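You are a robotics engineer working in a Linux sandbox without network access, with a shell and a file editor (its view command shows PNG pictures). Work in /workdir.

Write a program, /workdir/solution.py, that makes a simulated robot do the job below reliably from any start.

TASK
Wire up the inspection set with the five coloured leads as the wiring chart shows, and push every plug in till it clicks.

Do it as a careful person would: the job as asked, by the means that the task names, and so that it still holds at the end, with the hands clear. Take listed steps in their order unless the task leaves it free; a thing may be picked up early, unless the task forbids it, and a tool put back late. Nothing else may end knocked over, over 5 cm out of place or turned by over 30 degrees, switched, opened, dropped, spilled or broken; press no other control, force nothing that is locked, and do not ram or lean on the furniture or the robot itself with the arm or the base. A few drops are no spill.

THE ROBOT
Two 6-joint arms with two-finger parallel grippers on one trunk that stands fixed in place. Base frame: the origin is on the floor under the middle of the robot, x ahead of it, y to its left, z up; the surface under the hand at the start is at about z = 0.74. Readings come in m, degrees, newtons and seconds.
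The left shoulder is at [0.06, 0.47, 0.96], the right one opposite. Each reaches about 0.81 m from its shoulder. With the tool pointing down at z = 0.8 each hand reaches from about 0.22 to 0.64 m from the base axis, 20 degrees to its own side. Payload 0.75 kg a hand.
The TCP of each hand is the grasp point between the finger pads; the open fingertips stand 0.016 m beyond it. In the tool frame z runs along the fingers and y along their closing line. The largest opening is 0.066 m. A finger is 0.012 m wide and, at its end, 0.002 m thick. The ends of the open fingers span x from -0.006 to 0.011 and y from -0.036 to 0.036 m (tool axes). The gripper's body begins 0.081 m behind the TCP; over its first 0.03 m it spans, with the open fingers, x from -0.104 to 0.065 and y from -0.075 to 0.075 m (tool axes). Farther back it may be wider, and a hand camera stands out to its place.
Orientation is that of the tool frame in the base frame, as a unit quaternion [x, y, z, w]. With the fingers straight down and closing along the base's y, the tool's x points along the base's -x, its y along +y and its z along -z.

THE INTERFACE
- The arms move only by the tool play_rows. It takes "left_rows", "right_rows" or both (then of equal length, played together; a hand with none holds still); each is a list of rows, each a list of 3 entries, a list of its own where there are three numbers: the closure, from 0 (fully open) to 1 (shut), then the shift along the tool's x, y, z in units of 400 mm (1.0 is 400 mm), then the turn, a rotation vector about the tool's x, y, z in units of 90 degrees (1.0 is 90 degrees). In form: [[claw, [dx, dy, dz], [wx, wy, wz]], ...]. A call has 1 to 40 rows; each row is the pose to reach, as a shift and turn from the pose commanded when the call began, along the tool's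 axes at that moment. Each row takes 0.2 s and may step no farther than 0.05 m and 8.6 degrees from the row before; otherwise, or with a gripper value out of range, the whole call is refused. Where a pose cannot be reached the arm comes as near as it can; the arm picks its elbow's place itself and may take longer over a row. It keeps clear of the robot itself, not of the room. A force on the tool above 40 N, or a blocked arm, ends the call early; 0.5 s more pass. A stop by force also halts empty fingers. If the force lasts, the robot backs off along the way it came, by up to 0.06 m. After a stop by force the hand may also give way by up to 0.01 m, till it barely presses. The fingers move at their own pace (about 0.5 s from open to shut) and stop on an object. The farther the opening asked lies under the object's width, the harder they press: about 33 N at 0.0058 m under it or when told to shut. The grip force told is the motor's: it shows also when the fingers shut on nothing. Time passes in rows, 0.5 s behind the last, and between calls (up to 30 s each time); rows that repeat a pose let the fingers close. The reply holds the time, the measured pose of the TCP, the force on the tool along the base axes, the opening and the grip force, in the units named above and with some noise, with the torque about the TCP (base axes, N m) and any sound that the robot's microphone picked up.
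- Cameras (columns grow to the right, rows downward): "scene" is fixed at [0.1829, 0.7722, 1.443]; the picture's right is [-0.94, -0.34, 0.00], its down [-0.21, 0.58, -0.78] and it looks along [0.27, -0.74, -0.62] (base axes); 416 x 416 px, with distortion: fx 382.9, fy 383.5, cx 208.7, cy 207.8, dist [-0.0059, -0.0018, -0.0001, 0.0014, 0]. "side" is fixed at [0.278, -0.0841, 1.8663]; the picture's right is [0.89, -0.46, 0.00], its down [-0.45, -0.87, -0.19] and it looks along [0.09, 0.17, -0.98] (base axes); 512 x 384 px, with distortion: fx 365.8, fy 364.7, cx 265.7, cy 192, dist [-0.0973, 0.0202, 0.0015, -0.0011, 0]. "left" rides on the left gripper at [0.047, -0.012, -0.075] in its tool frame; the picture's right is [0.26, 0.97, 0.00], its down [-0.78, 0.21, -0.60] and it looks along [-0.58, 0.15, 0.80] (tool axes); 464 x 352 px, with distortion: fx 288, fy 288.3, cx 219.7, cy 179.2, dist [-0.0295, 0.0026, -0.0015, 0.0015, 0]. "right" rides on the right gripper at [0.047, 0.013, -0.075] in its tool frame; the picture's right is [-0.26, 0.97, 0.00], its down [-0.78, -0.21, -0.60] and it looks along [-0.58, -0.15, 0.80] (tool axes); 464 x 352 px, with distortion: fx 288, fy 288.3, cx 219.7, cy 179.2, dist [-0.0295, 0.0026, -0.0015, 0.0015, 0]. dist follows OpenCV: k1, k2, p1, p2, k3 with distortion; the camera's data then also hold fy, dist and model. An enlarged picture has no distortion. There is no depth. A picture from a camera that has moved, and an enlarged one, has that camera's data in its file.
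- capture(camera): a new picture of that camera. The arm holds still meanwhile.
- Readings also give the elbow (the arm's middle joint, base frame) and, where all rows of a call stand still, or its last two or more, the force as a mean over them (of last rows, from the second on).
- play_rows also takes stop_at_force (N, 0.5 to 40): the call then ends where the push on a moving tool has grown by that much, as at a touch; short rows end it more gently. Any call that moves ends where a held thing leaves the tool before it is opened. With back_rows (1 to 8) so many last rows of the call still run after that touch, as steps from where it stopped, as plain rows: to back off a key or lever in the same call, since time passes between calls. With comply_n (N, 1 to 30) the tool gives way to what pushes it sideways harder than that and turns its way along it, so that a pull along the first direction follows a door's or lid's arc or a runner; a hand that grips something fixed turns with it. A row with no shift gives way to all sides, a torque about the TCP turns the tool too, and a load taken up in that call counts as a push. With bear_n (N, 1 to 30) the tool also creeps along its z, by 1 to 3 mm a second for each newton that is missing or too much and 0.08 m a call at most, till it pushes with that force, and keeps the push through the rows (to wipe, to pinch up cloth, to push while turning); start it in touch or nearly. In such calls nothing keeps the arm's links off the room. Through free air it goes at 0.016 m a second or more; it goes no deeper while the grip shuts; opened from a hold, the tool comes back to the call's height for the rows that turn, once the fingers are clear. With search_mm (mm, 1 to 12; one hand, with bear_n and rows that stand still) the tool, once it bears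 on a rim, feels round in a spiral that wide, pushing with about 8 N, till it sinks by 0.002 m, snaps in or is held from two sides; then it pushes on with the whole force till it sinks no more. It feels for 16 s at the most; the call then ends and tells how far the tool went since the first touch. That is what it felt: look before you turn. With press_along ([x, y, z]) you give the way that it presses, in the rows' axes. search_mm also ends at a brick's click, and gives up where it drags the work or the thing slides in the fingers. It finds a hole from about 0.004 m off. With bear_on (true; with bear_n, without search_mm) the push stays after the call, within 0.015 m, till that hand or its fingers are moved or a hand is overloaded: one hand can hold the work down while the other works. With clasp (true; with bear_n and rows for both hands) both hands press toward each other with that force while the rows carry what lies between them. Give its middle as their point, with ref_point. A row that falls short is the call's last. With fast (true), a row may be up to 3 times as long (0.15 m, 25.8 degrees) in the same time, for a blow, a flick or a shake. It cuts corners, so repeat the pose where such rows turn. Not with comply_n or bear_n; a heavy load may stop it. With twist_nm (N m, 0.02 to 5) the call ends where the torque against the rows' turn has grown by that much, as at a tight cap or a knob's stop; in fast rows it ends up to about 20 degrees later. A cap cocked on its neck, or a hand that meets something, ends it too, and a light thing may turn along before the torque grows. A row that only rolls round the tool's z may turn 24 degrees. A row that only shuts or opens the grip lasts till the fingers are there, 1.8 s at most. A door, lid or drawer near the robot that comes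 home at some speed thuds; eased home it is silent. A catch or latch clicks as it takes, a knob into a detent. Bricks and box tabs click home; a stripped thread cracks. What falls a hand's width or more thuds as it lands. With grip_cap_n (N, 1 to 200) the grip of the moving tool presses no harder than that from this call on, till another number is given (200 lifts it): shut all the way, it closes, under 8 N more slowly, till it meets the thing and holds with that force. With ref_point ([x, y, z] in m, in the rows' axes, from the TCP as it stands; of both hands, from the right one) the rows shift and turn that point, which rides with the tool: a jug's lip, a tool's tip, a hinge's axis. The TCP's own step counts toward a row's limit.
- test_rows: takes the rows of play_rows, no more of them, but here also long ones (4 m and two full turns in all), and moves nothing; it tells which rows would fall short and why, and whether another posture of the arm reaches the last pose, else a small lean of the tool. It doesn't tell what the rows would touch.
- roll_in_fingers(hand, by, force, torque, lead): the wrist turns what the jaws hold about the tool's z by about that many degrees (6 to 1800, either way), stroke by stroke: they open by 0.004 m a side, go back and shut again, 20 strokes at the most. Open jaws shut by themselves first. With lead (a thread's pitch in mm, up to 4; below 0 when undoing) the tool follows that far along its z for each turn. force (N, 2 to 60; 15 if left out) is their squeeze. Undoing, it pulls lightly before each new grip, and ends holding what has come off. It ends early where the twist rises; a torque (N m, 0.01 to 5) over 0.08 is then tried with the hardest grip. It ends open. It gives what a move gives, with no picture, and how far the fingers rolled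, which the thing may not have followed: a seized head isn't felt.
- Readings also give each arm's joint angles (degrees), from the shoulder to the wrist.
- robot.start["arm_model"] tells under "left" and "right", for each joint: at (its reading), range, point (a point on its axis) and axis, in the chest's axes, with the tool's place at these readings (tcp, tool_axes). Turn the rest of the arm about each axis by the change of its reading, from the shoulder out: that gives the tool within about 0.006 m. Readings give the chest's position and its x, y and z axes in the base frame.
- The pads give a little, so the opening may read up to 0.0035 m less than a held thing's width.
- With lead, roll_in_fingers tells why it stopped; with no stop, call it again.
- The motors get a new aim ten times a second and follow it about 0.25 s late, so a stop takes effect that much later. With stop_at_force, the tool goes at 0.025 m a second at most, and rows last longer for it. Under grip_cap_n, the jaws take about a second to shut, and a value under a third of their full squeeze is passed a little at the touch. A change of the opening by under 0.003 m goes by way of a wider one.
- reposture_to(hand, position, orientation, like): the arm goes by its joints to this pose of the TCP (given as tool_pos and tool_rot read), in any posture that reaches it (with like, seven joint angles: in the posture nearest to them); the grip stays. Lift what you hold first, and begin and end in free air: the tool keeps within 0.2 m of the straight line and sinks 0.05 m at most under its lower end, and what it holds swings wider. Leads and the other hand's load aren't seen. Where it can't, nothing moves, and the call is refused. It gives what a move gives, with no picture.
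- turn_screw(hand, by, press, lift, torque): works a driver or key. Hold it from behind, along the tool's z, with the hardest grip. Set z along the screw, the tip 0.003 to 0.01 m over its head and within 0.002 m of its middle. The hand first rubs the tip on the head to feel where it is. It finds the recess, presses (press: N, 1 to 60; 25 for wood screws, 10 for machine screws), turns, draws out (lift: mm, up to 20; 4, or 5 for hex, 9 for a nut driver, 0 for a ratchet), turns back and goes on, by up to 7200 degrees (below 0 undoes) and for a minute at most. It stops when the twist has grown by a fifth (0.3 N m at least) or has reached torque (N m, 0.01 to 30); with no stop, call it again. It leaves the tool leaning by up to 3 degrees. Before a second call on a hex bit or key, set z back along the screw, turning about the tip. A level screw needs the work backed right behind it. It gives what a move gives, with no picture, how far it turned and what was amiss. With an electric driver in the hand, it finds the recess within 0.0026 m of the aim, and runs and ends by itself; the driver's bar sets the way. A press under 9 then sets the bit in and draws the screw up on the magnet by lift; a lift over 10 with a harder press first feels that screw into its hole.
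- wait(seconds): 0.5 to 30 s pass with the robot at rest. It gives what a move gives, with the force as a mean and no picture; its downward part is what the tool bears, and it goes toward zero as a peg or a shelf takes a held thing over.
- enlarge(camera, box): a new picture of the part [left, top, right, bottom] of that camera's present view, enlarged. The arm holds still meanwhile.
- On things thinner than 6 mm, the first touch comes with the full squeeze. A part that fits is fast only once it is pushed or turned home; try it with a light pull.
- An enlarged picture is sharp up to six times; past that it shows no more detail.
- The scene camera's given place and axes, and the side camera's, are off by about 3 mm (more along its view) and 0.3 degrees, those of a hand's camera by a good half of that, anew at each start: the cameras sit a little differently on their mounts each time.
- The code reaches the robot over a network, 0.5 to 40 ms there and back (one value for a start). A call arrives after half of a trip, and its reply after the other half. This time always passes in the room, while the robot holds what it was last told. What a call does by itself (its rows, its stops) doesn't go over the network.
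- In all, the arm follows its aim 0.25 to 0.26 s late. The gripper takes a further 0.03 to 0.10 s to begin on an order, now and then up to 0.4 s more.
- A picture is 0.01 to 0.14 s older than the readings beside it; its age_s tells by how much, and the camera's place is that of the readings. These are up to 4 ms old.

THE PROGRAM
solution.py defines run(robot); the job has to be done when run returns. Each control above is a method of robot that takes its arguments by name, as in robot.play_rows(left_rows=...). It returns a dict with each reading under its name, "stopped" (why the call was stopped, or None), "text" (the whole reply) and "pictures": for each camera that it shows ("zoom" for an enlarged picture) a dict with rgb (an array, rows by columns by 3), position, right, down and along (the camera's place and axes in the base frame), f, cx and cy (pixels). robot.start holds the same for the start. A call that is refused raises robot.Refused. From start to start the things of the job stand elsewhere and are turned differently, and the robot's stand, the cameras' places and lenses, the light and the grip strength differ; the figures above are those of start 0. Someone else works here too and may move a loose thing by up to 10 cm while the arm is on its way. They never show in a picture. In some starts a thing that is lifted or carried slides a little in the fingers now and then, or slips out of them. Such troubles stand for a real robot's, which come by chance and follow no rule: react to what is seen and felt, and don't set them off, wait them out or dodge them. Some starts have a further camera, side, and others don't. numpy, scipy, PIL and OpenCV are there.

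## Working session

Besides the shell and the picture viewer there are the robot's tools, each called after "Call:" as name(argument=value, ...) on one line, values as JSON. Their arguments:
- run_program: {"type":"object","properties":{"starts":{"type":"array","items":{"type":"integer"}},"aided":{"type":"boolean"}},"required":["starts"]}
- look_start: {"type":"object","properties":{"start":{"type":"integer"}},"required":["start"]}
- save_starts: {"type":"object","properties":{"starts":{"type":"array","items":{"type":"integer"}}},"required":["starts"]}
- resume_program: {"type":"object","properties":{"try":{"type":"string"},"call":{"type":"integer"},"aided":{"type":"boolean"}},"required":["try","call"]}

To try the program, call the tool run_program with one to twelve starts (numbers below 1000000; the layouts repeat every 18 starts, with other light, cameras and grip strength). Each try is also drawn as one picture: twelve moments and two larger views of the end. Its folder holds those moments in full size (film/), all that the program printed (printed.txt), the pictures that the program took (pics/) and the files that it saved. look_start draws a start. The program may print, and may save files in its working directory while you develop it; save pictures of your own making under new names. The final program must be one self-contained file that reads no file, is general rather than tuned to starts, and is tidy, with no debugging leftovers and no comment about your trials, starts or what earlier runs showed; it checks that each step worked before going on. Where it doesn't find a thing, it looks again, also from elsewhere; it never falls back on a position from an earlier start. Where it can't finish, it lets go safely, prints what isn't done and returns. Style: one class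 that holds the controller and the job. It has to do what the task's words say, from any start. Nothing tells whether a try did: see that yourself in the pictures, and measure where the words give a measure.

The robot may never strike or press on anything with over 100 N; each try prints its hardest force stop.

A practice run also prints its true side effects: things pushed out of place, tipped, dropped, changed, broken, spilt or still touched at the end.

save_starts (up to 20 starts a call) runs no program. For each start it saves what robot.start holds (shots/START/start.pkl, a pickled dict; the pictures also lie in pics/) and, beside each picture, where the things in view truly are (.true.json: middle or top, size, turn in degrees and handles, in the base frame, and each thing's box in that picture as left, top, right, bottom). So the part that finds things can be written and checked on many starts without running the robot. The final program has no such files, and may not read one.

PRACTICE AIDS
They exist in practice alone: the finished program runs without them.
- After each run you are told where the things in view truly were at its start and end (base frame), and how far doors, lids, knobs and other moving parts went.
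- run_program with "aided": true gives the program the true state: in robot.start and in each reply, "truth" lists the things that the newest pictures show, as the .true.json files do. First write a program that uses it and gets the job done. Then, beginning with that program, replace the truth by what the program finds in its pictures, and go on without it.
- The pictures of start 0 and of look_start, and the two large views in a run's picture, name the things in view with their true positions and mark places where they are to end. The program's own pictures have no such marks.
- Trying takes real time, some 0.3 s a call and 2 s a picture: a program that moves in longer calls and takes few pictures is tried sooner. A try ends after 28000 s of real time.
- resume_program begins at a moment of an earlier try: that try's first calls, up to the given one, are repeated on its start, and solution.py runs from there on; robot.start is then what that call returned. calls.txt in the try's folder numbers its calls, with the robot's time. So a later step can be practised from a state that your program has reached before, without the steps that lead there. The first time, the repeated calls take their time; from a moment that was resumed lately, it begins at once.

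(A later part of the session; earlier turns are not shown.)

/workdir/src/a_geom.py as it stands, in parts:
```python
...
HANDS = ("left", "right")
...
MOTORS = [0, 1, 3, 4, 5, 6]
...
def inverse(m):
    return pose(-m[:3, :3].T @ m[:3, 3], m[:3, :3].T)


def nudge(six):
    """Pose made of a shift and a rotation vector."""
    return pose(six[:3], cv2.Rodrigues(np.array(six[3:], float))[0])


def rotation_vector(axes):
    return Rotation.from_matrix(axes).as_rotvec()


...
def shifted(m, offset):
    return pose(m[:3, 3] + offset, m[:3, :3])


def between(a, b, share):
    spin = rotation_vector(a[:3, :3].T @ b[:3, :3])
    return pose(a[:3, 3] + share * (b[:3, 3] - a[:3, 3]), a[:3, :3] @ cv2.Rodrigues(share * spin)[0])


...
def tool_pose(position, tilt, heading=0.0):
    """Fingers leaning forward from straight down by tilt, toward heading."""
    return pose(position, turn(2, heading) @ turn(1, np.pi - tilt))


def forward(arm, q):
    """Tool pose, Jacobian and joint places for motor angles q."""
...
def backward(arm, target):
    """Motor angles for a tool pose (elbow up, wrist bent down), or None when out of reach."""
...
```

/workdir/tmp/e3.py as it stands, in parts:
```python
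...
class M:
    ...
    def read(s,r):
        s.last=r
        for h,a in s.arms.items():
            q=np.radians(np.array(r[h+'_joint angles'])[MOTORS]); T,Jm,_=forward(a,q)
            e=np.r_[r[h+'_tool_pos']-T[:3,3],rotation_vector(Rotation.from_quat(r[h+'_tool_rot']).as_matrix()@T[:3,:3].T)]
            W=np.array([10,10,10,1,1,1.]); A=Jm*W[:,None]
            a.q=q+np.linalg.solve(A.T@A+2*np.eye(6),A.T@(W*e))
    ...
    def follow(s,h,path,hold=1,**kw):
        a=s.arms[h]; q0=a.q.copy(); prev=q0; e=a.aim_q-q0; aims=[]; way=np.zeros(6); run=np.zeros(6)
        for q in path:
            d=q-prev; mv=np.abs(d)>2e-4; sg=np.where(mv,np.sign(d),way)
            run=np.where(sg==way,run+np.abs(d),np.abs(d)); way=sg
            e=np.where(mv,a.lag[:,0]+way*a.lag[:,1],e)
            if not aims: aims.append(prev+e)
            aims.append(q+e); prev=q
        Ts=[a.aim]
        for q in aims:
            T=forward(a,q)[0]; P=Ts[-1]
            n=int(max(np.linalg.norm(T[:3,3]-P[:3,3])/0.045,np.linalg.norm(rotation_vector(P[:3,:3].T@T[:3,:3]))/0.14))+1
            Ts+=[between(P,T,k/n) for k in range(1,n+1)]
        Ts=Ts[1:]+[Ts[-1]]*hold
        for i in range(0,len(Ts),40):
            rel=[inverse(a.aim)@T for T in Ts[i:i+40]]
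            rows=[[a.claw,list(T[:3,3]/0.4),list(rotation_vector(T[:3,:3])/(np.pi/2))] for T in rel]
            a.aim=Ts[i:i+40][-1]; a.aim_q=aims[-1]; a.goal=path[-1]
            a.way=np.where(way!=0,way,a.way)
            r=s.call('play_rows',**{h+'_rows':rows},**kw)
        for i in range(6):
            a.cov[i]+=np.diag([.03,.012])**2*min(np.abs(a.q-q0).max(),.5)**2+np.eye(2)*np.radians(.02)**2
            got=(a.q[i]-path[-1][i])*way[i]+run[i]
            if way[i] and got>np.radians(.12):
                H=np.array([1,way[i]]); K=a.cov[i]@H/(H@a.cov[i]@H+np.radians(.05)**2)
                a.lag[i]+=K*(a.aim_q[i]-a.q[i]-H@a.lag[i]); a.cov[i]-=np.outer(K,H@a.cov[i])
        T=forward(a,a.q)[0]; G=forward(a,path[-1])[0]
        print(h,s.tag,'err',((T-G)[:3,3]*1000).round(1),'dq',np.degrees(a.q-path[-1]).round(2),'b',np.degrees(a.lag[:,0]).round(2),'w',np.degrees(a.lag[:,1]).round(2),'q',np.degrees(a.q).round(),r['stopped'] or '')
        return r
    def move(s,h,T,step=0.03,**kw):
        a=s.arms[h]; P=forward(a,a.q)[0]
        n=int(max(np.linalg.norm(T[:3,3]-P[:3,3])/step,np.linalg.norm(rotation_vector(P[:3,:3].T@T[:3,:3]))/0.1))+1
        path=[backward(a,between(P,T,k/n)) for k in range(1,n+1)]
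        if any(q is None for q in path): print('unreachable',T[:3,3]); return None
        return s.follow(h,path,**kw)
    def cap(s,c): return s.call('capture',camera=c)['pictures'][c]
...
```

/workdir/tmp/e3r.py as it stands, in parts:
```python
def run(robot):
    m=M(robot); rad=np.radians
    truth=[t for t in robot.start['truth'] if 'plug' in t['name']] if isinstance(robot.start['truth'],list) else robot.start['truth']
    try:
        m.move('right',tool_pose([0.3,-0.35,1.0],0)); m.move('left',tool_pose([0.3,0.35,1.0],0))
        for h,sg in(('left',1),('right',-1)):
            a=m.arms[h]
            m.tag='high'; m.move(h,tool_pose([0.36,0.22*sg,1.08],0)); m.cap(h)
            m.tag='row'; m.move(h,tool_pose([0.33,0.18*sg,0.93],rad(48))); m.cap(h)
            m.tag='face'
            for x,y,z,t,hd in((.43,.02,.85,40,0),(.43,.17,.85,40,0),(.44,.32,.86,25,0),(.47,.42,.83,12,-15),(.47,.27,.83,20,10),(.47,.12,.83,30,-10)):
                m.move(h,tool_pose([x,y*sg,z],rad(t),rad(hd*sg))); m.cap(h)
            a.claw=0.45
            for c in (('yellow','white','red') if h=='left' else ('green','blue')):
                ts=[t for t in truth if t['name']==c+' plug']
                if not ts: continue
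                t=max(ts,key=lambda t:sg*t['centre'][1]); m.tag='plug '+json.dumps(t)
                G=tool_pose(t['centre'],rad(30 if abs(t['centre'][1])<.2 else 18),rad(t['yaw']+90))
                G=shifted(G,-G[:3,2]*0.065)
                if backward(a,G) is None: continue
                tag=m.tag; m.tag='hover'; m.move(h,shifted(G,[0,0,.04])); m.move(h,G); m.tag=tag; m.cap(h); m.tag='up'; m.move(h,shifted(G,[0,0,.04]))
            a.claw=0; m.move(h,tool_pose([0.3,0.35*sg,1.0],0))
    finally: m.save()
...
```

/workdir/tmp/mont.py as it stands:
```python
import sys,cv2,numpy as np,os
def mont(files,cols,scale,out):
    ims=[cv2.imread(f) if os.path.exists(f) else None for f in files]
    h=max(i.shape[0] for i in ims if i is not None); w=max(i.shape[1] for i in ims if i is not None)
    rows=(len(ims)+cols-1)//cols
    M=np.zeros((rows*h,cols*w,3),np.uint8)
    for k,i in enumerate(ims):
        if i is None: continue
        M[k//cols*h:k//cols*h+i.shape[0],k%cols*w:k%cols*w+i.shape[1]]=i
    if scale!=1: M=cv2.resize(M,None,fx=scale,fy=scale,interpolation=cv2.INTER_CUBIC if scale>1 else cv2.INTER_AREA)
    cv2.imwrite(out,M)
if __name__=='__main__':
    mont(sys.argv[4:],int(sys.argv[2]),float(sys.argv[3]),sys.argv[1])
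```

Call:
run_program(starts=[1,2], aided=true)

```text
start 1: the program ran to its end; ended at 68 s after 56 calls; force stops 0; side effects: none; picture: runs/006_start1/film.png
truly, at the start (base frame, m): red lead middle [0.331, 0.364, 0.743]; red plug middle [0.452, 0.356, 0.747], turned -109.0 degrees; red plug middle [0.431, 0.295, 0.747], turned -109.0 degrees; white lead middle [0.315, 0.133, 0.743]; white plug middle [0.424, 0.19, 0.746], turned -78.0 degrees; white plug middle [0.437, 0.127, 0.746], turned -78.0 degrees; yellow lead middle [0.339, 0.008, 0.743]; yellow plug middle [0.446, 0.068, 0.746], turned -76.0 degrees; yellow plug middle [0.461, 0.005, 0.746], turned -76.0 degrees; green lead middle [0.283, -0.146, 0.743]; green plug middle [0.376, -0.066, 0.747], turned -65.0 degrees; green plug middle [0.404, -0.124, 0.747], turned -65.0 degrees; blue lead middle [0.299, -0.33, 0.743]; blue plug middle [0.414, -0.296, 0.746], turned -89.0 degrees; blue plug middle [0.415, -0.36, 0.746], turned -89.0 degrees
truly, at the end (base frame, m): red lead middle [0.331, 0.364, 0.743]; red plug middle [0.452, 0.356, 0.747], turned -109.0 degrees; red plug middle [0.431, 0.295, 0.747], turned -109.0 degrees; white lead middle [0.315, 0.133, 0.743]; white plug middle [0.424, 0.19, 0.746], turned -78.0 degrees; white plug middle [0.437, 0.127, 0.746], turned -78.0 degrees; yellow lead middle [0.339, 0.008, 0.743]; yellow plug middle [0.446, 0.068, 0.746], turned -76.0 degrees; yellow plug middle [0.461, 0.005, 0.746], turned -76.0 degrees; green lead middle [0.283, -0.146, 0.743]; green plug middle [0.376, -0.066, 0.747], turned -65.0 degrees; green plug middle [0.404, -0.124, 0.747], turned -65.0 degrees; blue lead middle [0.299, -0.33, 0.743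]; blue plug middle [0.414, -0.296, 0.746], turned -89.0 degrees; blue plug middle [0.415, -0.36, 0.746], turned -89.0 degrees; screw-in filter middle [0.34, 0.71, 0.746], turned -90.0 degrees
-0.36 -0.31] w [ 0.18  0.82  0.53 -0.02  0.28  0.08] q [ 68.   5. 125. -64.  50. 111.] 
right face err [2.6 1.6 0.3] dq [-0.15  0.23 -0.35 -0.35 -0.41 -0.38] b [ 0.01 -0.03  0.03 -0.01 -0.01 -0.06] w [ 0.13  0.79  0.44  0.1   0.34 -0.04] q [ 62.  42.  75. -47.  51.  88.] 
right face err [-0.9 -0.1 -5.7] dq [-0.05  0.67 -0.03  0.22 -0.35 -0.35] b [ 0.06 -0.45  0.05 -0.16  0.2   0.19] w [0.13 1.03 0.44 0.16 0.2  0.06] q [ 51.  24. 112. -62.  34. 101.] 
right face err [-2.5  3.   1.4] dq [ 0.4  -0.41  0.23  0.67  0.    0.17] b [-0.29 -0.1  -0.15 -0.63  0.19  0.07] w [ 0.18  0.97  0.41 -0.03  0.2   0.11] q [ 27.  10. 123. -24.  27.  48.] 
right face err [-0.8 -2.  -3.3] dq [-0.56  0.46  0.02  1.04 -0.02 -1.34] b [ 0.19 -0.4  -0.16 -1.53  0.21  1.22] w [ 0.1   0.82  0.42 -0.17  0.2  -0.08] q [  6.  19. 114.   4.  36. -13.] 
right face err [1.1 0.4 3.8] dq [ 0.07 -0.47  0.06 -0.46 -0.04  0.69] b [ 0.15  0.01 -0.21 -1.22  0.25  0.76] w [ 0.07  0.88  0.43 -0.33  0.21 -0.31] q [ 32.  23. 107. -23.  37.  59.] 
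right face err [ 0.8 -1.4  1.8] dq [-0.02 -0.19  0.02 -0.48  0.34  1.02] b [ 0.17  0.17 -0.23 -0.81  0.06  0.76] w [ 0.08  0.91  0.43 -0.39  0.36 -0.31] q [ 47.  33.  93. -33.  34.  62.] 
right hover err [ 1.7  0.7 -1.3] dq [-0.14  0.42 -0.44  0.35  0.07  0.45] b [ 0.29 -0.09  0.04 -1.11 -0.    0.45] w [ 0.1   1.07  0.6  -0.34  0.37 -0.17] q [ 52.  19. 115. -36.  23.  59.] 
right hover err [-3.1  0.7 -1.4] dq [ 0.25 -0.02  0.41 -0.42 -0.48 -0.13] b [ 0.08 -0.08 -0.31 -0.75  0.41  0.53] w [ 0.06  1.08  0.54 -0.4   0.3  -0.11] q [ 53.  24. 117. -49.  17.  71.] 
right up err [1.6 1.  2.3] dq [ 0.08 -0.03 -0.43 -0.33  0.49 -0.24] b [ 0.03 -0.05 -0.06 -0.57  0.12  0.69] w [ 0.1   1.07  0.37 -0.25  0.1  -0.19] q [ 52.  18. 115. -37.  23.  58.] 
right hover err [0.3 1.9 1.1] dq [ 0.16 -0.09 -0.17  0.47  0.1   0.02] b [-0.1   0.03  0.08 -0.97  0.03  0.67] w [ 0.12  1.06  0.4  -0.32  0.09 -0.18] q [ 22.   5. 131. -13.  28.  32.] 
right hover err [-3.5  1.6 -2.8] dq [ 0.18  0.23  0.34  1.26 -0.27 -0.59] b [-0.1  -0.1  -0.2  -1.65  0.18  0.99] w [ 0.12  0.95  0.36  0.25 -0.03  0.08] q [ 22.  12. 133. -18.  19.  37.] 
right up err [ 1.2 -0.7  0.4] dq [-0.13 -0.03  0.03 -0.35 -0.29  0.33] b [ 0.   -0.08 -0.22 -1.42  0.37  0.78] w [0.1  0.94 0.37 0.37 0.06 0.19] q [ 22.   5. 131. -14.  27.  32.] 
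right up err [ 2.3 -3.4  0.4] dq [-0.36 -0.18  0.09 -0.69 -0.33  0.33] b [ 0.26  0.07 -0.3  -0.82  0.65  0.5 ] w [0.21 0.92 0.39 0.46 0.11 0.14] q [ 26. -16. 118.  -1.  77.  27.]

start 2: the program ran to its end; ended at 70 s after 56 calls; force stops 0; side effects: none; picture: runs/006_start2/film.png
truly, at the start (base frame, m): red lead middle [0.375, 0.518, 0.743]; red plug middle [0.493, 0.545, 0.747], turned -92.0 degrees; red plug middle [0.491, 0.481, 0.747], turned -92.0 degrees; white lead middle [0.408, 0.306, 0.743]; white plug middle [0.514, 0.368, 0.746], turned -75.0 degrees; white plug middle [0.531, 0.306, 0.746], turned -75.0 degrees; yellow lead middle [0.35, 0.113, 0.743]; yellow plug middle [0.473, 0.116, 0.746], turned -104.0 degrees; yellow plug middle [0.458, 0.054, 0.746], turned -104.0 degrees; green lead middle [0.342, -0.039, 0.743]; green plug middle [0.463, -0.022, 0.747], turned -97.0 degrees; green plug middle [0.455, -0.085, 0.747], turned -97.0 degrees; blue lead middle [0.347, -0.146, 0.743]; blue plug middle [0.467, -0.137, 0.746], turned -101.0 degrees; blue plug middle [0.455, -0.2, 0.746], turned -101.0 degrees
truly, at the end (base frame, m): red lead middle [0.375, 0.518, 0.743]; red plug middle [0.493, 0.545, 0.747], turned -92.0 degrees; red plug middle [0.491, 0.481, 0.747], turned -92.0 degrees; white lead middle [0.408, 0.306, 0.743]; white plug middle [0.514, 0.368, 0.746], turned -75.0 degrees; white plug middle [0.531, 0.306, 0.746], turned -75.0 degrees; yellow lead middle [0.35, 0.113, 0.743]; yellow plug middle [0.473, 0.116, 0.746], turned -104.0 degrees; yellow plug middle [0.458, 0.054, 0.746], turned -104.0 degrees; green lead middle [0.342, -0.039, 0.743]; green plug middle [0.463, -0.022, 0.747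], turned -97.0 degrees; green plug middle [0.455, -0.085, 0.747], turned -97.0 degrees; blue lead middle [0.347, -0.146, 0.743]; blue plug middle [0.467, -0.137, 0.746], turned -101.0 degrees; blue plug middle [0.455, -0.2, 0.746], turned -101.0 degrees
29 -0.28  0.09] w [-0.06  0.92  0.81 -0.07  0.33 -0.04] q [ 68.   5. 124. -64.  50. 112.] 
right face err [-1.5  7.2  1.6] dq [ 0.55  0.58 -1.24 -0.21  0.25  0.2 ] b [-0.2  -0.3   0.45 -0.15 -0.49 -0.04] w [ 0.13  0.84  0.45 -0.    0.29  0.03] q [ 62.  43.  74. -47.  52.  89.] 
right face err [-1.2  0.6 -1.9] dq [-0.13 -0.03  0.3   0.22 -0.85 -0.22] b [-0.09 -0.28  0.24 -0.31  0.02  0.11] w [ 0.11  0.83  0.37  0.06 -0.04  0.09] q [ 51.  23. 112. -62.  34. 101.] 
right face err [-2.1  1.4 -1.1] dq [-0.   -0.14  0.45  0.97 -0.63 -0.44] b [-0.09 -0.16 -0.14 -0.99  0.02  0.43] w [ 0.11  0.81  0.31 -0.21 -0.04 -0.03] q [ 27.  10. 123. -24.  26.  47.] 
right face err [-0.1  0.8  0.6] dq [ 0.01 -0.03 -0.1   0.34  0.25 -0.39] b [-0.1  -0.14 -0.07 -1.28 -0.17  0.76] w [ 0.11  0.82  0.27 -0.26 -0.1  -0.09] q [  6.  18. 114.   3.  36. -12.] 
right face err [3.5 0.  3.4] dq [-0.47 -0.33 -0.18  0.69 -0.55 -1.13] b [ 0.19  0.14  0.08 -1.75  0.3   1.52] w [ 0.29  0.87  0.25 -0.03 -0.03  0.29] q [ 31.  23. 107. -22.  36.  57.] 
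right face err [-1.3 -1.4 -1.4] dq [ 0.34  0.16  0.06 -1.19  0.78  1.09] b [-0.1   0.01  0.03 -0.73 -0.13  1.52] w [ 0.24  0.85  0.26 -0.2   0.32  0.29] q [ 47.  33.  93. -34.  34.  62.] 
right hover err [ 1.3 -0.9  2.4] dq [-0.02 -0.2   0.01 -0.51  0.24  1.15] b [-0.08  0.18  0.03 -0.73 -0.31  0.53] w [ 0.25  0.87  0.26 -0.2   0.26  0.13] q [ 57.  35.  85. -36.  51.  86.] 
right hover err [ 0.5  2.3 -0.2] dq [ 0.1   0.12 -0.07 -0.42 -0.49  0.78] b [-0.08  0.09  0.06 -0.37 -0.06 -0.08] w [ 0.25  0.86  0.29 -0.25  0.03  0.02] q [ 57.  40.  86. -39.  46.  90.] 
right up err [ 0.6 -1.3 -7.8] dq [-0.02  0.9   0.09 -0.68 -0.35  0.46] b [-0.07 -0.37  0.01 -0.03  0.16 -0.32] w [0.23 1.31 0.32 0.08 0.14 0.25] q [ 57.  36.  85. -36.  50.  85.] 
right hover err [-0.4  0.1  3. ] dq [-0.04 -0.6   0.36  0.18 -0.3  -0.35] b [-0.04  0.14 -0.3  -0.18  0.41 -0.02] w [0.23 1.22 0.27 0.05 0.1  0.2 ] q [ 42.  24. 101. -20.  46.  66.] 
right hover err [-1.6  1.6 -0.9] dq [ 0.12  0.07 -0.    0.59 -0.08 -0.15] b [-0.1   0.11 -0.3  -0.5   0.48  0.06] w [0.18 1.19 0.27 0.32 0.08 0.27] q [ 42.  29. 102. -22.  40.  69.] 
right up err [-1.2 -1.8 -2.9] dq [-0.2   0.12  0.35  0.39 -0.21 -0.26] b [ 0.03  0.03 -0.49 -0.76  0.6   0.23] w [0.11 1.23 0.42 0.2  0.18 0.19] q [ 42.  25. 101. -20.  46.  66.] 
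right up err [-2.7 -3.2  5.3] dq [-0.43 -1.48  0.3   0.1   0.38 -0.42] b [ 0.4   1.3  -0.75 -0.84  0.27  0.59] w [0.05 1.02 0.38 0.18 0.13 0.13] q [ 26. -17. 119.   0.  78.  26.]
```

```bash
cd /workdir; cat > tmp/lag.py <<'E'
import pickle,sys
exec(open('/workdir/src/a_geom.py').read())
from scipy.optimize import least_squares
np.set_printoptions(precision=3,suppress=True,linewidth=200)
for run in sys.argv[1:]:
  log=pickle.load(open(f'/workdir/runs/{run}/log.pkl','rb'))
  for h in HANDS:
    D=[];prev=None
    for n,k,r,m in log[1:]:
        if n=='play_rows' and h+'_rows' in k:
            a=SimpleNamespace(**m['arms'][h]); D.append(a)
    st=log[0][2]; T0=forward(a,np.radians(np.array(st[h+'_joint angles'])[MOTORS]))[0]
    def res(x,full=False):
        C=T0@nudge(x[:6])@inverse(T0); R=[]
        for a in D:
            R.append(backward(a,C@a.aim)-a.q-x[6:12]-a.way*x[12:18])
        return np.degrees(np.array(R)) if full else np.r_[np.degrees(np.array(R)).ravel(),x[6:12]*10]
    s=least_squares(res,np.zeros(18),loss='soft_l1',f_scale=.1); x=s.x
    print(run,h,'T0',x[:3]*1000,np.degrees(x[3:6]),'b',np.degrees(x[6:12]),'w',np.degrees(x[12:]),'rms',res(x,1).std(0))
    print('  start',st[h+'_tool_pos'],st[h+'_tool_rot'],'fit',(T0@nudge(x[:6]))[:3,3],Rotation.from_matrix((T0@nudge(x[:6]))[:3,:3]).as_quat())
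  if run==sys.argv[-1]:
    for a,r in zip(D,res(x,1)): print(r.round(2),a.way,np.degrees(a.q).round())
E
python3 tmp/lag.py 006_start1 006_start2
```

```text
006_start1 left T0 [-0.838  0.038 -9.697] [ 0.833 -1.032  0.002] b [-0.    -1.218 -0.397 -0.151  0.073  0.052] w [0.131 0.915 0.297 0.073 0.255 0.038] rms [0.162 0.327 0.193 0.248 0.262 0.312]
  start [0.3834, 0.1674, 0.9899] [0.0, 1.0, 0.004, -0.004] fit [0.384 0.167 0.999] [ 0.001  1.    -0.003  0.004]
006_start1 right T0 [-0.111  0.144 -7.411] [-0.857 -0.458  0.127] b [ 0.    -0.797 -0.239 -0.007  0.132  0.048] w [0.189 0.97  0.461 0.116 0.173 0.064] rms [0.151 0.23  0.14  0.253 0.192 0.343]
  start [0.3375, -0.1056, 0.9897] [-0.001, 1.0, -0.005, -0.004] fit [ 0.338 -0.105  0.997] [-0.001  1.     0.003 -0.   ]
006_start2 left T0 [-1.529 -0.882 -3.068] [ 0.076 -0.793  0.042] b [-0.    -0.819 -0.542 -0.487 -0.096  0.223] w [0.206 1.04  0.45  0.279 0.234 0.106] rms [0.155 0.347 0.344 0.242 0.299 0.319]
  start [0.325, 0.3623, 1.05] [0.0, 1.0, 0.001, -0.003] fit [0.326 0.361 1.053] [0.    1.    0.    0.003]
006_start2 right T0 [ 0.184 -0.017 -7.962] [-1.055 -0.283  0.153] b [-0.    -0.657 -0.013 -0.011 -0.1    0.255] w [0.212 1.045 0.277 0.127 0.088 0.313] rms [0.132 0.424 0.284 0.237 0.287 0.334]
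  start [0.354, 0.0023, 0.9874] [-0.001, 1.0, -0.007, -0.004] fit [0.354 0.002 0.995] [ 0.     1.     0.002 -0.003]
[ 0.36  0.43  0.31 -0.01  0.17  0.21] [-1. -1.  1.  1.  1. -1.] [ 26. -17. 119.   1.  77.  26.]
[ 0.14  0.23 -0.68  0.09  0.32 -0.02] [ 1.  1. -1. -1.  1.  1.] [40.  6. 79. -0. 95. 40.]
[ 0.    0.08  0.07 -0.12  0.01 -0.  ] [ 1.  1.  1. -1.  1.  1.] [ 68.   5. 124. -64.  50. 112.]
[-0.09 -0.57  0.1  -0.08 -0.25  0.17] [-1.  1. -1.  1.  1. -1.] [ 62.  43.  74. -47.  52.  89.]
[ 0.09 -0.07  0.33 -0.08 -0.02  0.03] [-1. -1.  1. -1. -1.  1.] [ 51.  23. 112. -62.  34. 101.]
[-0.03  0.23  0.13 -0.19  0.02  0.01] [-1. -1.  1.  1.  1. -1.] [ 27.  10. 123. -24.  26.  47.]
[-0.08  0.03  0.3   0.05 -0.71 -0.21] [-1.  1. -1.  1.  1. -1.] [  6.  18. 114.   3.  36. -12.]
[ 0.28  0.05  0.28 -0.65 -0.19  0.93] [ 1.  1. -1. -1.  1.  1.] [ 31.  23. 107. -22.  36.  57.]
[-0.03 -0.22  0.05  0.09 -0.56  0.26] [ 1.  1. -1. -1. -1. -1.] [ 47.  33.  93. -34.  34.  62.]
[-0.02 -0.06 -0.04 -0.24 -0.23  0.23] [ 1.  1. -1.  1.  1.  1.] [ 57.  35.  85. -36.  51.  86.]
[-0.09 -0.15 -0.07  0.34 -0.05 -0.57] [ 1.  1.  1. -1. -1.  1.] [ 57.  40.  86. -39.  46.  90.]
[-0.08 -0.71 -0.1   0.23  0.14 -0.36] [-1. -1. -1.  1.  1. -1.] [ 57.  36.  85. -36.  50.  85.]
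[-0.08 -0.06 -0.19  0.41  0.11 -0.27] [-1. -1.  1.  1. -1. -1.] [ 42.  24. 101. -20.  46.  66.]
[-0.08  0.27 -0.27  0.01  0.22 -0.38] [ 1.  1.  1. -1. -1.  1.] [ 42.  29. 102. -22.  40.  69.]
[ 0.11 -0.19 -0.52 -0.04  0.4   0.  ] [-1. -1. -1.  1.  1. -1.] [ 42.  25. 101. -20.  46.  66.]
[ 0.04  1.25 -0.2   0.07 -0.02  0.  ] [-1. -1.  1.  1.  1. -1.] [ 26. -17. 119.   0.  78.  26.]
```

```bash
cd /workdir; python3 - <<'E'
s=open('tmp/e3.py').read()
s=s.replace("        print(h,s.tag,'err'","        print(file=LOG,*[h,s.tag[:10],'err'").replace("r['stopped'] or '')","r['stopped'] or ''])")
s=s.replace("import pickle\n","import pickle\nLOG=open('dev.txt','w',buffering=1)\n")
s=s.replace("""        path=[backward(a,between(P,T,k/n)) for k in range(1,n+1)]""","""        size=max(np.linalg.norm(T[:3,3]-P[:3,3]),np.linalg.norm(rotation_vector(P[:3,:3].T@T[:3,:3]))*0.3,1e-6)
        left=[0.0]
        while True:
            nx=left[-1]+min(step,0.001+0.7*left[-1])
            if nx>=size: break
            left.append(nx)
        path=[backward(a,between(P,T,1-d/size)) for d in left[::-1]]""").replace("print('unreachable',T[:3,3]);","print('unreachable',T[:3,3],file=LOG);")
open('tmp/e3.py','w').write(s)
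s=open('tmp/e3r.py').read()
s=s.replace("            a.claw=0.45\n","""            G=tool_pose([.45,.15*sg,.82],rad(35)); m.tag='fine'
            for i in range(4): m.move(h,G)
            for i in range(1,6): m.tag='adv'; m.move(h,shifted(G,[.004*i,0,0]))
            m.tag='face'; m.cap(h)
            a.claw=0.45
""")
open('tmp/e3r.py','w').write(s)
E
cat src/a_geom.py tmp/e3.py tmp/e3r.py > solution.py
```

```text
(no output)
```

Call:
run_program(starts=[3,4,5,6,8,11,14,17], aided=true)

```text
start 3: the program ran to its end; ended at 137 s after 76 calls; force stops 0; side effects: none; picture: runs/007_start3/film.png
truly, at the start (base frame, m): red lead middle [0.246, 0.246, 0.743]; red plug middle [0.321, 0.34, 0.747], turned -54.0 degrees; red plug middle [0.359, 0.288, 0.747], turned -54.0 degrees; white lead middle [0.391, 0.307, 0.746]; white plug middle [0.51, 0.304, 0.746], turned -108.0 degrees; white plug middle [0.49, 0.243, 0.746], turned -108.0 degrees; yellow lead middle [0.352, -0.056, 0.743]; yellow plug middle [0.45, 0.019, 0.746], turned -68.0 degrees; yellow plug middle [0.474, -0.04, 0.746], turned -68.0 degrees; green lead middle [0.324, -0.192, 0.743]; green plug middle [0.417, -0.112, 0.747], turned -65.0 degrees; green plug middle [0.445, -0.17, 0.747], turned -65.0 degrees; blue lead middle [0.394, -0.294, 0.743]; blue plug middle [0.507, -0.336, 0.746], turned -126.0 degrees; blue plug middle [0.47, -0.388, 0.746], turned -126.0 degrees
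truly, at the end (base frame, m): red lead middle [0.246, 0.246, 0.743]; red plug middle [0.321, 0.34, 0.747], turned -54.0 degrees; red plug middle [0.359, 0.288, 0.747], turned -54.0 degrees; white lead middle [0.391, 0.307, 0.746]; white plug middle [0.51, 0.304, 0.746], turned -108.0 degrees; white plug middle [0.49, 0.243, 0.746], turned -108.0 degrees; yellow lead middle [0.352, -0.056, 0.743]; yellow plug middle [0.45, 0.019, 0.746], turned -68.0 degrees; yellow plug middle [0.474, -0.04, 0.746], turned -68.0 degrees; green lead middle [0.324, -0.192, 0.743]; green plug middle [0.417, -0.112, 0.747], turned -65.0 degrees; green plug middle [0.445, -0.17, 0.747], turned -65.0 degrees; blue lead middle [0.394, -0.294, 0.743]; blue plug middle [0.507, -0.336, 0.746], turned -126.0 degrees; blue plug middle [0.47, -0.388, 0.746], turned -126.0 degrees; screw-in filter middle [0.34, 0.71, 0.746], turned -90.0 degrees

start 4: the program ran to its end; ended at 135 s after 76 calls; force stops 0; side effects: none; picture: runs/007_start4/film.png
truly, at the start (base frame, m): red lead middle [0.379, 0.356, 0.743]; red plug middle [0.499, 0.344, 0.747], turned -111.0 degrees; red plug middle [0.476, 0.284, 0.747], turned -111.0 degrees; white lead middle [0.372, 0.219, 0.743]; white plug middle [0.49, 0.185, 0.746], turned -122.0 degrees; white plug middle [0.456, 0.13, 0.746], turned -122.0 degrees; yellow lead middle [0.331, 0.016, 0.743]; yellow plug middle [0.453, 0.002, 0.746], turned -112.0 degrees; yellow plug middle [0.429, -0.058, 0.746], turned -112.0 degrees; green lead middle [0.325, -0.154, 0.743]; green plug middle [0.436, -0.102, 0.747], turned -81.0 degrees; green plug middle [0.446, -0.165, 0.747], turned -80.0 degrees; blue lead middle [0.221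, -0.235, 0.742]; blue plug middle [0.341, -0.21, 0.746], turned -89.0 degrees; blue plug middle [0.333, -0.273, 0.746], turned -97.0 degrees
truly, at the end (base frame, m): red lead middle [0.379, 0.356, 0.743]; red plug middle [0.499, 0.344, 0.747], turned -111.0 degrees; red plug middle [0.476, 0.284, 0.747], turned -111.0 degrees; white lead middle [0.372, 0.219, 0.743]; white plug middle [0.49, 0.185, 0.746], turned -122.0 degrees; white plug middle [0.456, 0.13, 0.746], turned -122.0 degrees; yellow lead middle [0.331, 0.016, 0.743]; yellow plug middle [0.453, 0.002, 0.746], turned -112.0 degrees; yellow plug middle [0.429, -0.058, 0.746], turned -112.0 degrees; green lead middle [0.325, -0.154, 0.743]; green plug middle [0.436, -0.102, 0.747], turned -81.0 degrees; green plug middle [0.446, -0.165, 0.747], turned -80.0 degrees; blue lead middle [0.221, -0.235, 0.742]; blue plug middle [0.341, -0.21, 0.746], turned -89.0 degrees; blue plug middle [0.333, -0.273, 0.746], turned -97.0 degrees; screw-in filter middle [0.34, 0.71, 0.746], turned -90.0 degrees

start 5: the program ran to its end; ended at 136 s after 76 calls; force stops 0; side effects: none; picture: runs/007_start5/film.png
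truly, at the start (base frame, m): red lead middle [0.263, 0.415, 0.743]; red plug middle [0.377, 0.377, 0.747], turned -124.0 degrees; red plug middle [0.341, 0.324, 0.747], turned -124.0 degrees; white lead middle [0.396, 0.217, 0.743]; white plug middle [0.499, 0.284, 0.746], turned -72.0 degrees; white plug middle [0.518, 0.223, 0.746], turned -72.0 degrees; yellow lead middle [0.372, -0.012, 0.743]; yellow plug middle [0.48, 0.046, 0.746], turned -77.0 degrees; yellow plug middle [0.494, -0.017, 0.746], turned -77.0 degrees; green lead middle [0.366, -0.115, 0.743]; green plug middle [0.486, -0.088, 0.747], turned -93.0 degrees; green plug middle [0.483, -0.152, 0.747], turned -93.0 degrees; blue lead middle [0.334, -0.261, 0.743]; blue plug middle [0.446, -0.307, 0.746], turned -128.0 degrees; blue plug middle [0.407, -0.357, 0.746], turned -128.0 degrees
truly, at the end (base frame, m): red lead middle [0.263, 0.415, 0.743]; red plug middle [0.377, 0.377, 0.747], turned -124.0 degrees; red plug middle [0.341, 0.324, 0.747], turned -124.0 degrees; white lead middle [0.396, 0.217, 0.743]; white plug middle [0.499, 0.284, 0.746], turned -72.0 degrees; white plug middle [0.518, 0.223, 0.746], turned -72.0 degrees; yellow lead middle [0.372, -0.012, 0.743]; yellow plug middle [0.48, 0.046, 0.746], turned -77.0 degrees; yellow plug middle [0.494, -0.017, 0.746], turned -77.0 degrees; green lead middle [0.366, -0.115, 0.743]; green plug middle [0.486, -0.088, 0.747], turned -93.0 degrees; green plug middle [0.483, -0.152, 0.747], turned -93.0 degrees; blue lead middle [0.334, -0.261, 0.743]; blue plug middle [0.446, -0.307, 0.746], turned -128.0 degrees; blue plug middle [0.407, -0.357, 0.746], turned -128.0 degrees; screw-in filter middle [0.34, 0.71, 0.746], turned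 -90.0 degrees

start 6: the program ran to its end; ended at 135 s after 76 calls; force stops 0; side effects: none; picture: runs/007_start6/film.png
truly, at the start (base frame, m): red lead middle [0.363, 0.124, 0.743]; red plug middle [0.447, 0.21, 0.747], turned -59.0 degrees; red plug middle [0.48, 0.155, 0.747], turned -59.0 degrees; white lead middle [0.312, 0.022, 0.743]; white plug middle [0.421, 0.08, 0.746], turned -77.0 degrees; white plug middle [0.435, 0.018, 0.746], turned -77.0 degrees; yellow lead middle [0.354, -0.075, 0.743]; yellow plug middle [0.474, -0.099, 0.746], turned -117.0 degrees; yellow plug middle [0.446, -0.157, 0.746], turned -116.0 degrees; green lead middle [0.363, -0.336, 0.743]; green plug middle [0.466, -0.27, 0.747], turned -73.0 degrees; green plug middle [0.485, -0.331, 0.747], turned -73.0 degrees; blue lead middle [0.325, -0.462, 0.743]; blue plug middle [0.434, -0.411, 0.746], turned -81.0 degrees; blue plug middle [0.445, -0.475, 0.746], turned -81.0 degrees
truly, at the end (base frame, m): red lead middle [0.363, 0.124, 0.743]; red plug middle [0.447, 0.21, 0.747], turned -59.0 degrees; red plug middle [0.48, 0.155, 0.747], turned -59.0 degrees; white lead middle [0.312, 0.022, 0.743]; white plug middle [0.421, 0.08, 0.746], turned -77.0 degrees; white plug middle [0.435, 0.018, 0.746], turned -77.0 degrees; yellow lead middle [0.354, -0.075, 0.743]; yellow plug middle [0.474, -0.099, 0.746], turned -117.0 degrees; yellow plug middle [0.446, -0.157, 0.746], turned -116.0 degrees; green lead middle [0.363, -0.336, 0.743]; green plug middle [0.466, -0.27, 0.747], turned -73.0 degrees; green plug middle [0.485, -0.331, 0.747], turned -73.0 degrees; blue lead middle [0.325, -0.462, 0.743]; blue plug middle [0.434, -0.411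, 0.746], turned -81.0 degrees; blue plug middle [0.445, -0.475, 0.746], turned -81.0 degrees; screw-in filter middle [0.34, 0.61, 0.746], turned -90.0 degrees

start 8: the program ran to its end; ended at 135 s after 76 calls; force stops 0; side effects: none; picture: runs/007_start8/film.png
truly, at the start (base frame, m): red lead middle [0.212, 0.344, 0.741]; red plug middle [0.33, 0.369, 0.747], turned -93.0 degrees; red plug middle [0.326, 0.305, 0.747], turned -93.0 degrees; white lead middle [0.289, 0.2, 0.743]; white plug middle [0.411, 0.215, 0.746], turned -94.0 degrees; white plug middle [0.403, 0.169, 0.746], turned -92.0 degrees; yellow lead middle [0.352, 0.106, 0.743]; yellow plug middle [0.476, 0.108, 0.746], turned -102.0 degrees; yellow plug middle [0.459, 0.046, 0.746], turned -104.0 degrees; green lead middle [0.356, 0.001, 0.743]; green plug middle [0.472, -0.039, 0.747], turned -124.0 degrees; green plug middle [0.436, -0.092, 0.747], turned -124.0 degrees; blue lead middle [0.318, -0.238, 0.743]; blue plug middle [0.437, -0.217, 0.746], turned -95.0 degrees; blue plug middle [0.431, -0.281, 0.746], turned -95.0 degrees
truly, at the end (base frame, m): red lead middle [0.212, 0.344, 0.741]; red plug middle [0.33, 0.369, 0.747], turned -93.0 degrees; red plug middle [0.326, 0.305, 0.747], turned -93.0 degrees; white lead middle [0.289, 0.2, 0.743]; white plug middle [0.411, 0.215, 0.746], turned -94.0 degrees; white plug middle [0.403, 0.169, 0.746], turned -92.0 degrees; yellow lead middle [0.352, 0.106, 0.743]; yellow plug middle [0.476, 0.108, 0.746], turned -102.0 degrees; yellow plug middle [0.459, 0.046, 0.746], turned -104.0 degrees; green lead middle [0.356, 0.001, 0.743]; green plug middle [0.472, -0.039, 0.747], turned -124.0 degrees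; green plug middle [0.436, -0.092, 0.747], turned -124.0 degrees; blue lead middle [0.318, -0.238, 0.743]; blue plug middle [0.437, -0.217, 0.746], turned -95.0 degrees; blue plug middle [0.431, -0.281, 0.746], turned -95.0 degrees; screw-in filter middle [0.34, 0.71, 0.746], turned -90.0 degrees

start 11: the program ran to its end; ended at 135 s after 76 calls; force stops 0; side effects: none; picture: runs/007_start11/film.png
truly, at the start (base frame, m): red lead middle [0.293, 0.247, 0.743]; red plug middle [0.407, 0.287, 0.747], turned -86.0 degrees; red plug middle [0.412, 0.223, 0.747], turned -86.0 degrees; white lead middle [0.371, 0.056, 0.743]; white plug middle [0.451, 0.15, 0.746], turned -56.0 degrees; white plug middle [0.487, 0.097, 0.746], turned -56.0 degrees; yellow lead middle [0.297, -0.047, 0.743]; yellow plug middle [0.42, -0.047, 0.746], turned -105.0 degrees; yellow plug middle [0.403, -0.109, 0.746], turned -105.0 degrees; green lead middle [0.358, -0.275, 0.743]; green plug middle [0.461, -0.209, 0.747], turned -73.0 degrees; green plug middle [0.48, -0.27, 0.747], turned -73.0 degrees; blue lead middle [0.257, -0.392, 0.743]; blue plug middle [0.361, -0.332, 0.746], turned -75.0 degrees; blue plug middle [0.377, -0.394, 0.746], turned -75.0 degrees; wiring chart middle [0.82, -0.172, 0.888], turned -92.0 degrees
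truly, at the end (base frame, m): red lead middle [0.293, 0.247, 0.743]; red plug middle [0.407, 0.287, 0.747], turned -86.0 degrees; red plug middle [0.412, 0.223, 0.747], turned -86.0 degrees; white lead middle [0.371, 0.056, 0.743]; white plug middle [0.451, 0.15, 0.746], turned -56.0 degrees; white plug middle [0.487, 0.097, 0.746], turned -56.0 degrees; yellow lead middle [0.297, -0.047, 0.743]; yellow plug middle [0.42, -0.047, 0.746], turned -105.0 degrees; yellow plug middle [0.403, -0.109, 0.746], turned -105.0 degrees; green lead middle [0.358, -0.275, 0.743]; green plug middle [0.461, -0.209, 0.747], turned -73.0 degrees; green plug middle [0.48, -0.27, 0.747], turned -73.0 degrees; blue lead middle [0.257, -0.392, 0.743]; blue plug middle [0.361, -0.332, 0.746], turned -75.0 degrees; blue plug middle [0.377, -0.394, 0.746], turned -75.0 degrees; screw-in filter middle [0.34, 0.61, 0.746], turned -90.0 degrees

start 14: the program ran to its end; ended at 133 s after 76 calls; force stops 0; side effects: none; picture: runs/007_start14/film.png
truly, at the start (base frame, m): red lead middle [0.259, 0.393, 0.743]; red plug middle [0.335, 0.487, 0.747], turned -54.0 degrees; red plug middle [0.373, 0.435, 0.747], turned -54.0 degrees; white lead middle [0.297, 0.247, 0.743]; white plug middle [0.393, 0.324, 0.746], turned -66.0 degrees; white plug middle [0.418, 0.266, 0.746], turned -66.0 degrees; yellow lead middle [0.356, 0.039, 0.743]; yellow plug middle [0.447, 0.121, 0.746], turned -63.0 degrees; yellow plug middle [0.476, 0.064, 0.746], turned -63.0 degrees; green lead middle [0.354, -0.088, 0.743]; green plug middle [0.467, -0.041, 0.747], turned -83.0 degrees; green plug middle [0.475, -0.105, 0.747], turned -83.0 degrees; blue lead middle [0.261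, -0.227, 0.743]; blue plug middle [0.37, -0.176, 0.746], turned -80.0 degrees; blue plug middle [0.38, -0.239, 0.746], turned -80.0 degrees
truly, at the end (base frame, m): red lead middle [0.259, 0.393, 0.743]; red plug middle [0.335, 0.487, 0.747], turned -54.0 degrees; red plug middle [0.373, 0.435, 0.747], turned -54.0 degrees; white lead middle [0.297, 0.247, 0.743]; white plug middle [0.393, 0.324, 0.746], turned -66.0 degrees; white plug middle [0.418, 0.266, 0.746], turned -66.0 degrees; yellow lead middle [0.356, 0.039, 0.743]; yellow plug middle [0.447, 0.121, 0.746], turned -63.0 degrees; yellow plug middle [0.476, 0.064, 0.746], turned -63.0 degrees; green lead middle [0.354, -0.088, 0.743]; green plug middle [0.467, -0.041, 0.747], turned -83.0 degrees; green plug middle [0.475, -0.105, 0.747], turned -83.0 degrees; blue lead middle [0.261, -0.227, 0.743]; blue plug middle [0.37, -0.176, 0.746], turned -80.0 degrees; blue plug middle [0.38, -0.239, 0.746], turned -80.0 degrees

start 17: the program ran to its end; ended at 132 s after 76 calls; force stops 0; side effects: none; picture: runs/007_start17/film.png
truly, at the start (base frame, m): red lead middle [0.324, 0.206, 0.743]; red plug middle [0.427, 0.268, 0.747], turned -75.0 degrees; red plug middle [0.444, 0.206, 0.747], turned -75.0 degrees; white lead middle [0.354, 0.079, 0.743]; white plug middle [0.467, 0.126, 0.746], turned -82.0 degrees; white plug middle [0.475, 0.063, 0.746], turned -82.0 degrees; yellow lead middle [0.313, -0.039, 0.743]; yellow plug middle [0.432, -0.007, 0.746], turned -90.0 degrees; yellow plug middle [0.432, -0.071, 0.746], turned -90.0 degrees; green lead middle [0.388, -0.284, 0.743]; green plug middle [0.511, -0.282, 0.747], turned -104.0 degrees; green plug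 middle [0.495, -0.344, 0.747], turned -104.0 degrees; blue lead middle [0.291, -0.414, 0.743]; blue plug middle [0.407, -0.381, 0.746], turned -90.0 degrees; blue plug middle [0.407, -0.445, 0.746], turned -89.0 degrees
truly, at the end (base frame, m): red lead middle [0.324, 0.206, 0.743]; red plug middle [0.427, 0.268, 0.747], turned -75.0 degrees; red plug middle [0.444, 0.206, 0.747], turned -75.0 degrees; white lead middle [0.354, 0.079, 0.743]; white plug middle [0.467, 0.126, 0.746], turned -82.0 degrees; white plug middle [0.475, 0.063, 0.746], turned -82.0 degrees; yellow lead middle [0.313, -0.039, 0.743]; yellow plug middle [0.432, -0.007, 0.746], turned -90.0 degrees; yellow plug middle [0.432, -0.071, 0.746], turned -90.0 degrees; green lead middle [0.388, -0.284, 0.743]; green plug middle [0.511, -0.282, 0.747], turned -104.0 degrees; green plug middle [0.495, -0.344, 0.747], turned -104.0 degrees; blue lead middle [0.291, -0.414, 0.743]; blue plug middle [0.407, -0.381, 0.746], turned -90.0 degrees; blue plug middle [0.407, -0.445, 0.746], turned -89.0 degrees; screw-in filter middle [0.34, 0.61, 0.746], turned -90.0 degrees
```

```bash
cd /workdir; for s in 3 5 11; do grep -E "fine|adv" runs/007_start$s/dev.txt | head -9 | sed 's/  */ /g' | cut -c1-150; done; python3 tmp/mont.py tmp/a.png 4 1 $(for s in 5 11; do ls runs/007_start$s/pics/*.png | grep -v 000_ | sed -n '1,2p;10,14p;23p'; done)
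```

```text
left fine err [ 0. 0.3 -3.8] dq [-0.01 0.5 -0.01 -0.46 -0.21 0.53] b [ 0.01 -0.48 -0.05 -0.11 -0.04 0.03] w [ 0.17 0.97 0.37 -0.01 0.19 0.06] q [ 49. 
left fine err [-1.3 0.7 -2.3] dq [ 0.1 0.24 -0.01 0.26 0.28 -0.06] b [ 0.01 -0.58 -0.05 -0.23 -0.16 0.06] w [ 0.17 1.02 0.37 -0.13 0.15 0.03] q [ 49. 
left fine err [-0.7 1.1 -0.4] dq [-0. -0.01 0.01 0.46 0.3 -0.27] b [ 0.01 -0.57 -0.05 -0.23 -0.16 0.06] w [ 0.17 1.02 0.37 -0.13 0.15 0.03] q [ 49. 30
left fine err [-0.2 0.9 0.4] dq [-0.01 -0.07 -0.02 0.27 0.3 -0.06] b [ 0.01 -0.57 -0.05 -0.33 -0.16 0.08] w [ 0.17 1.02 0.37 -0.04 0.15 0.05] q [ 49. 
left adv err [ 1. -1.1 2.6] dq [ 0.01 -0.18 -0.2 0.06 0.1 -0.16] b [-0. -0.48 0.05 -0.35 -0.21 0.14] w [ 0.18 1.11 0.27 -0.06 0.2 -0. ] q [ 49. 31. 10
left adv err [-0.1 0.9 -0.4] dq [-0.05 -0.06 0.26 -0.41 -0.17 0.67] b [ 0.01 -0.46 -0.03 -0.35 -0.16 0.14] w [ 0.16 1.13 0.35 -0.06 0.15 -0. ] q [ 48.
left adv err [ 0.9 -0.4 0.1] dq [-0.16 0.01 -0.08 0.24 -0.34 -0.43] b [ 0.1 -0.47 0.01 -0.48 -0.16 0.37] w [ 0.13 1.12 0.33 -0.11 0.15 -0.09] q [ 48. 
left adv err [-0.4 0.1 0.3] dq [-0.04 -0.13 0.12 0.23 -0.14 -0.21] b [ 0.11 -0.42 -0.03 -0.57 -0.09 0.45] w [ 0.13 1.15 0.35 -0.15 0.19 -0.13] q [ 48.
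left adv err [-0.1 -0.9 -0.3] dq [ 0.1 0.11 -0.09 -0.12 0.02 0.14] b [ 0.08 -0.46 0. -0.57 -0.09 0.4 ] w [ 0.14 1.13 0.33 -0.15 0.19 -0.11] q [ 47. 32
left fine err [-0.6 1.7 -4.8] dq [-0.07 0.61 -0.21 0.54 0.32 -0.18] b [ 0.14 -0.43 0.1 -0.92 -0.29 1.02] w [ 0.24 1.01 0.47 -0.12 0.34 0.08] q [ 49. 3
left fine err [-0.4 -1.4 -0.3] dq [ 0.17 0.07 0.08 -0.63 -0.22 1.24] b [ 0.04 -0.47 0.07 -0.58 -0.17 0.34] w [ 0.22 1.02 0.46 -0.2 0.23 -0.08] q [ 49.
left fine err [ 2.3 -1. 2.3] dq [ 0.04 0.01 -0.29 -0.85 0.2 0.72] b [ 0.02 -0.47 0.21 -0.58 -0.25 -0.02] w [ 0.24 1.02 0.32 -0.2 0.16 0.28] q [ 49. 30
left fine err [1.9 1. 0.6] dq [-0.07 -0.02 0.3 -1.72 -0.24 0.43] b [ 0.02 -0.47 0.1 -0.58 -0.16 -0.17] w [ 0.24 1.02 0.23 -0.2 0.09 0.4 ] q [ 49. 30. 
left adv err [1.1 1. 0.1] dq [-0.05 0.03 0.12 -0.91 0. -0.46] b [ 0.05 -0.48 0.04 -0.12 -0.16 0.05] w [0.23 1.01 0.27 0.25 0.09 0.31] q [ 49. 31. 102.
left adv err [-0.3 2. 0.5] dq [-0.16 -0.26 0.32 0.15 -0.05 -0.36] b [ 0.13 -0.48 -0.11 -0.19 -0.16 0.23] w [0.2 1.01 0.33 0.22 0.09 0.25] q [ 48. 31. 
left adv err [ 0.7 -0.1 1. ] dq [-0.09 -0.09 -0.09 0.23 -0.04 -0.54] b [ 0.17 -0.43 -0.07 -0.29 -0.16 0.47] w [0.18 1.03 0.31 0.17 0.09 0.16] q [ 48. 
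left adv err [-0.2 -1.1 -0. ] dq [ 0.09 0.05 -0.08 -0.01 -0.05 0.09] b [ 0.13 -0.45 -0.05 -0.28 -0.16 0.44] w [0.2 1.02 0.3 0.17 0.09 0.18] q [ 48. 32
left adv err [ 0.4 -0.3 0.6] dq [-0. -0.01 -0.11 0.1 0.06 0.05] b [ 0.13 -0.45 -0. -0.32 -0.16 0.42] w [0.2 1.02 0.28 0.16 0.09 0.19] q [ 47. 32. 99. 
left fine err [-0.6 1.6 -3.5] dq [-0.03 0.38 0.03 0.02 0.17 0.46] b [-0.06 -0.25 0.05 -1.3 -0.17 1.08] w [ 0.19 1.06 0.35 -0.45 0.17 -0.36] q [ 49. 31
left fine err [ 0. -1.2 -0.2] dq [ 0.02 0.06 -0.06 0.03 -0.25 0.65] b [-0.06 -0.27 0.05 -1.3 -0.05 1.08] w [ 0.19 1.07 0.35 -0.45 0.04 -0.36] q [ 49. 
left fine err [ 0.3 -0.3 -0.1] dq [ 0.04 -0. 0.2 -0.86 -0.29 2.06] b [-0.06 -0.27 -0.05 -0.82 -0.05 1.08] w [ 0.19 1.07 0.31 -0.59 0.04 -0.36] q [ 49.
left fine err [2.4 0.3 1.7] dq [-0.07 -0.06 0.09 -1.44 -0.15 2.07] b [-0.06 -0.27 -0.05 -0.82 0.02 1.08] w [ 0.19 1.07 0.31 -0.59 0.09 -0.36] q [ 49. 
left adv err [2.7 0.3 2.2] dq [-0.1 -0.06 -0.11 -1.04 0.05 1.48] b [-0.01 -0.24 0.01 -0.3 -0. 0.34] w [ 0.14 1.1 0.25 -0.07 0.08 0.37] q [ 49. 31. 102
left adv err [-0.4 0.9 -0. ] dq [-0.02 -0.1 0.19 -0.08 0.04 -0.02] b [-0. -0.18 -0.1 -0.26 -0. 0.35] w [ 0.14 1.12 0.29 -0.06 0.08 0.37] q [ 48. 31. 1
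left adv err [-0.1 -0.4 0.4] dq [ 0.03 -0.04 -0.04 0.12 0.02 -0.19] b [-0.02 -0.17 -0.08 -0.31 -0. 0.43] w [ 0.14 1.13 0.29 -0.08 0.08 0.34] q [ 48. 3
left adv err [ 0.2 0.2 -1.3] dq [-0.02 0.2 -0.1 -0.02 0.03 -0.07] b [-0.01 -0.24 -0.05 -0.3 -0. 0.45] w [ 0.14 1.09 0.27 -0.07 0.08 0.33] q [ 48. 32. 
left adv err [-0.3 0. -0.7] dq [ 0.01 0.06 0.01 0.07 -0.02 -0.15] b [-0.01 -0.26 -0.05 -0.33 -0. 0.51] w [ 0.14 1.08 0.27 -0.09 0.08 0.3 ] q [ 47. 32.
```

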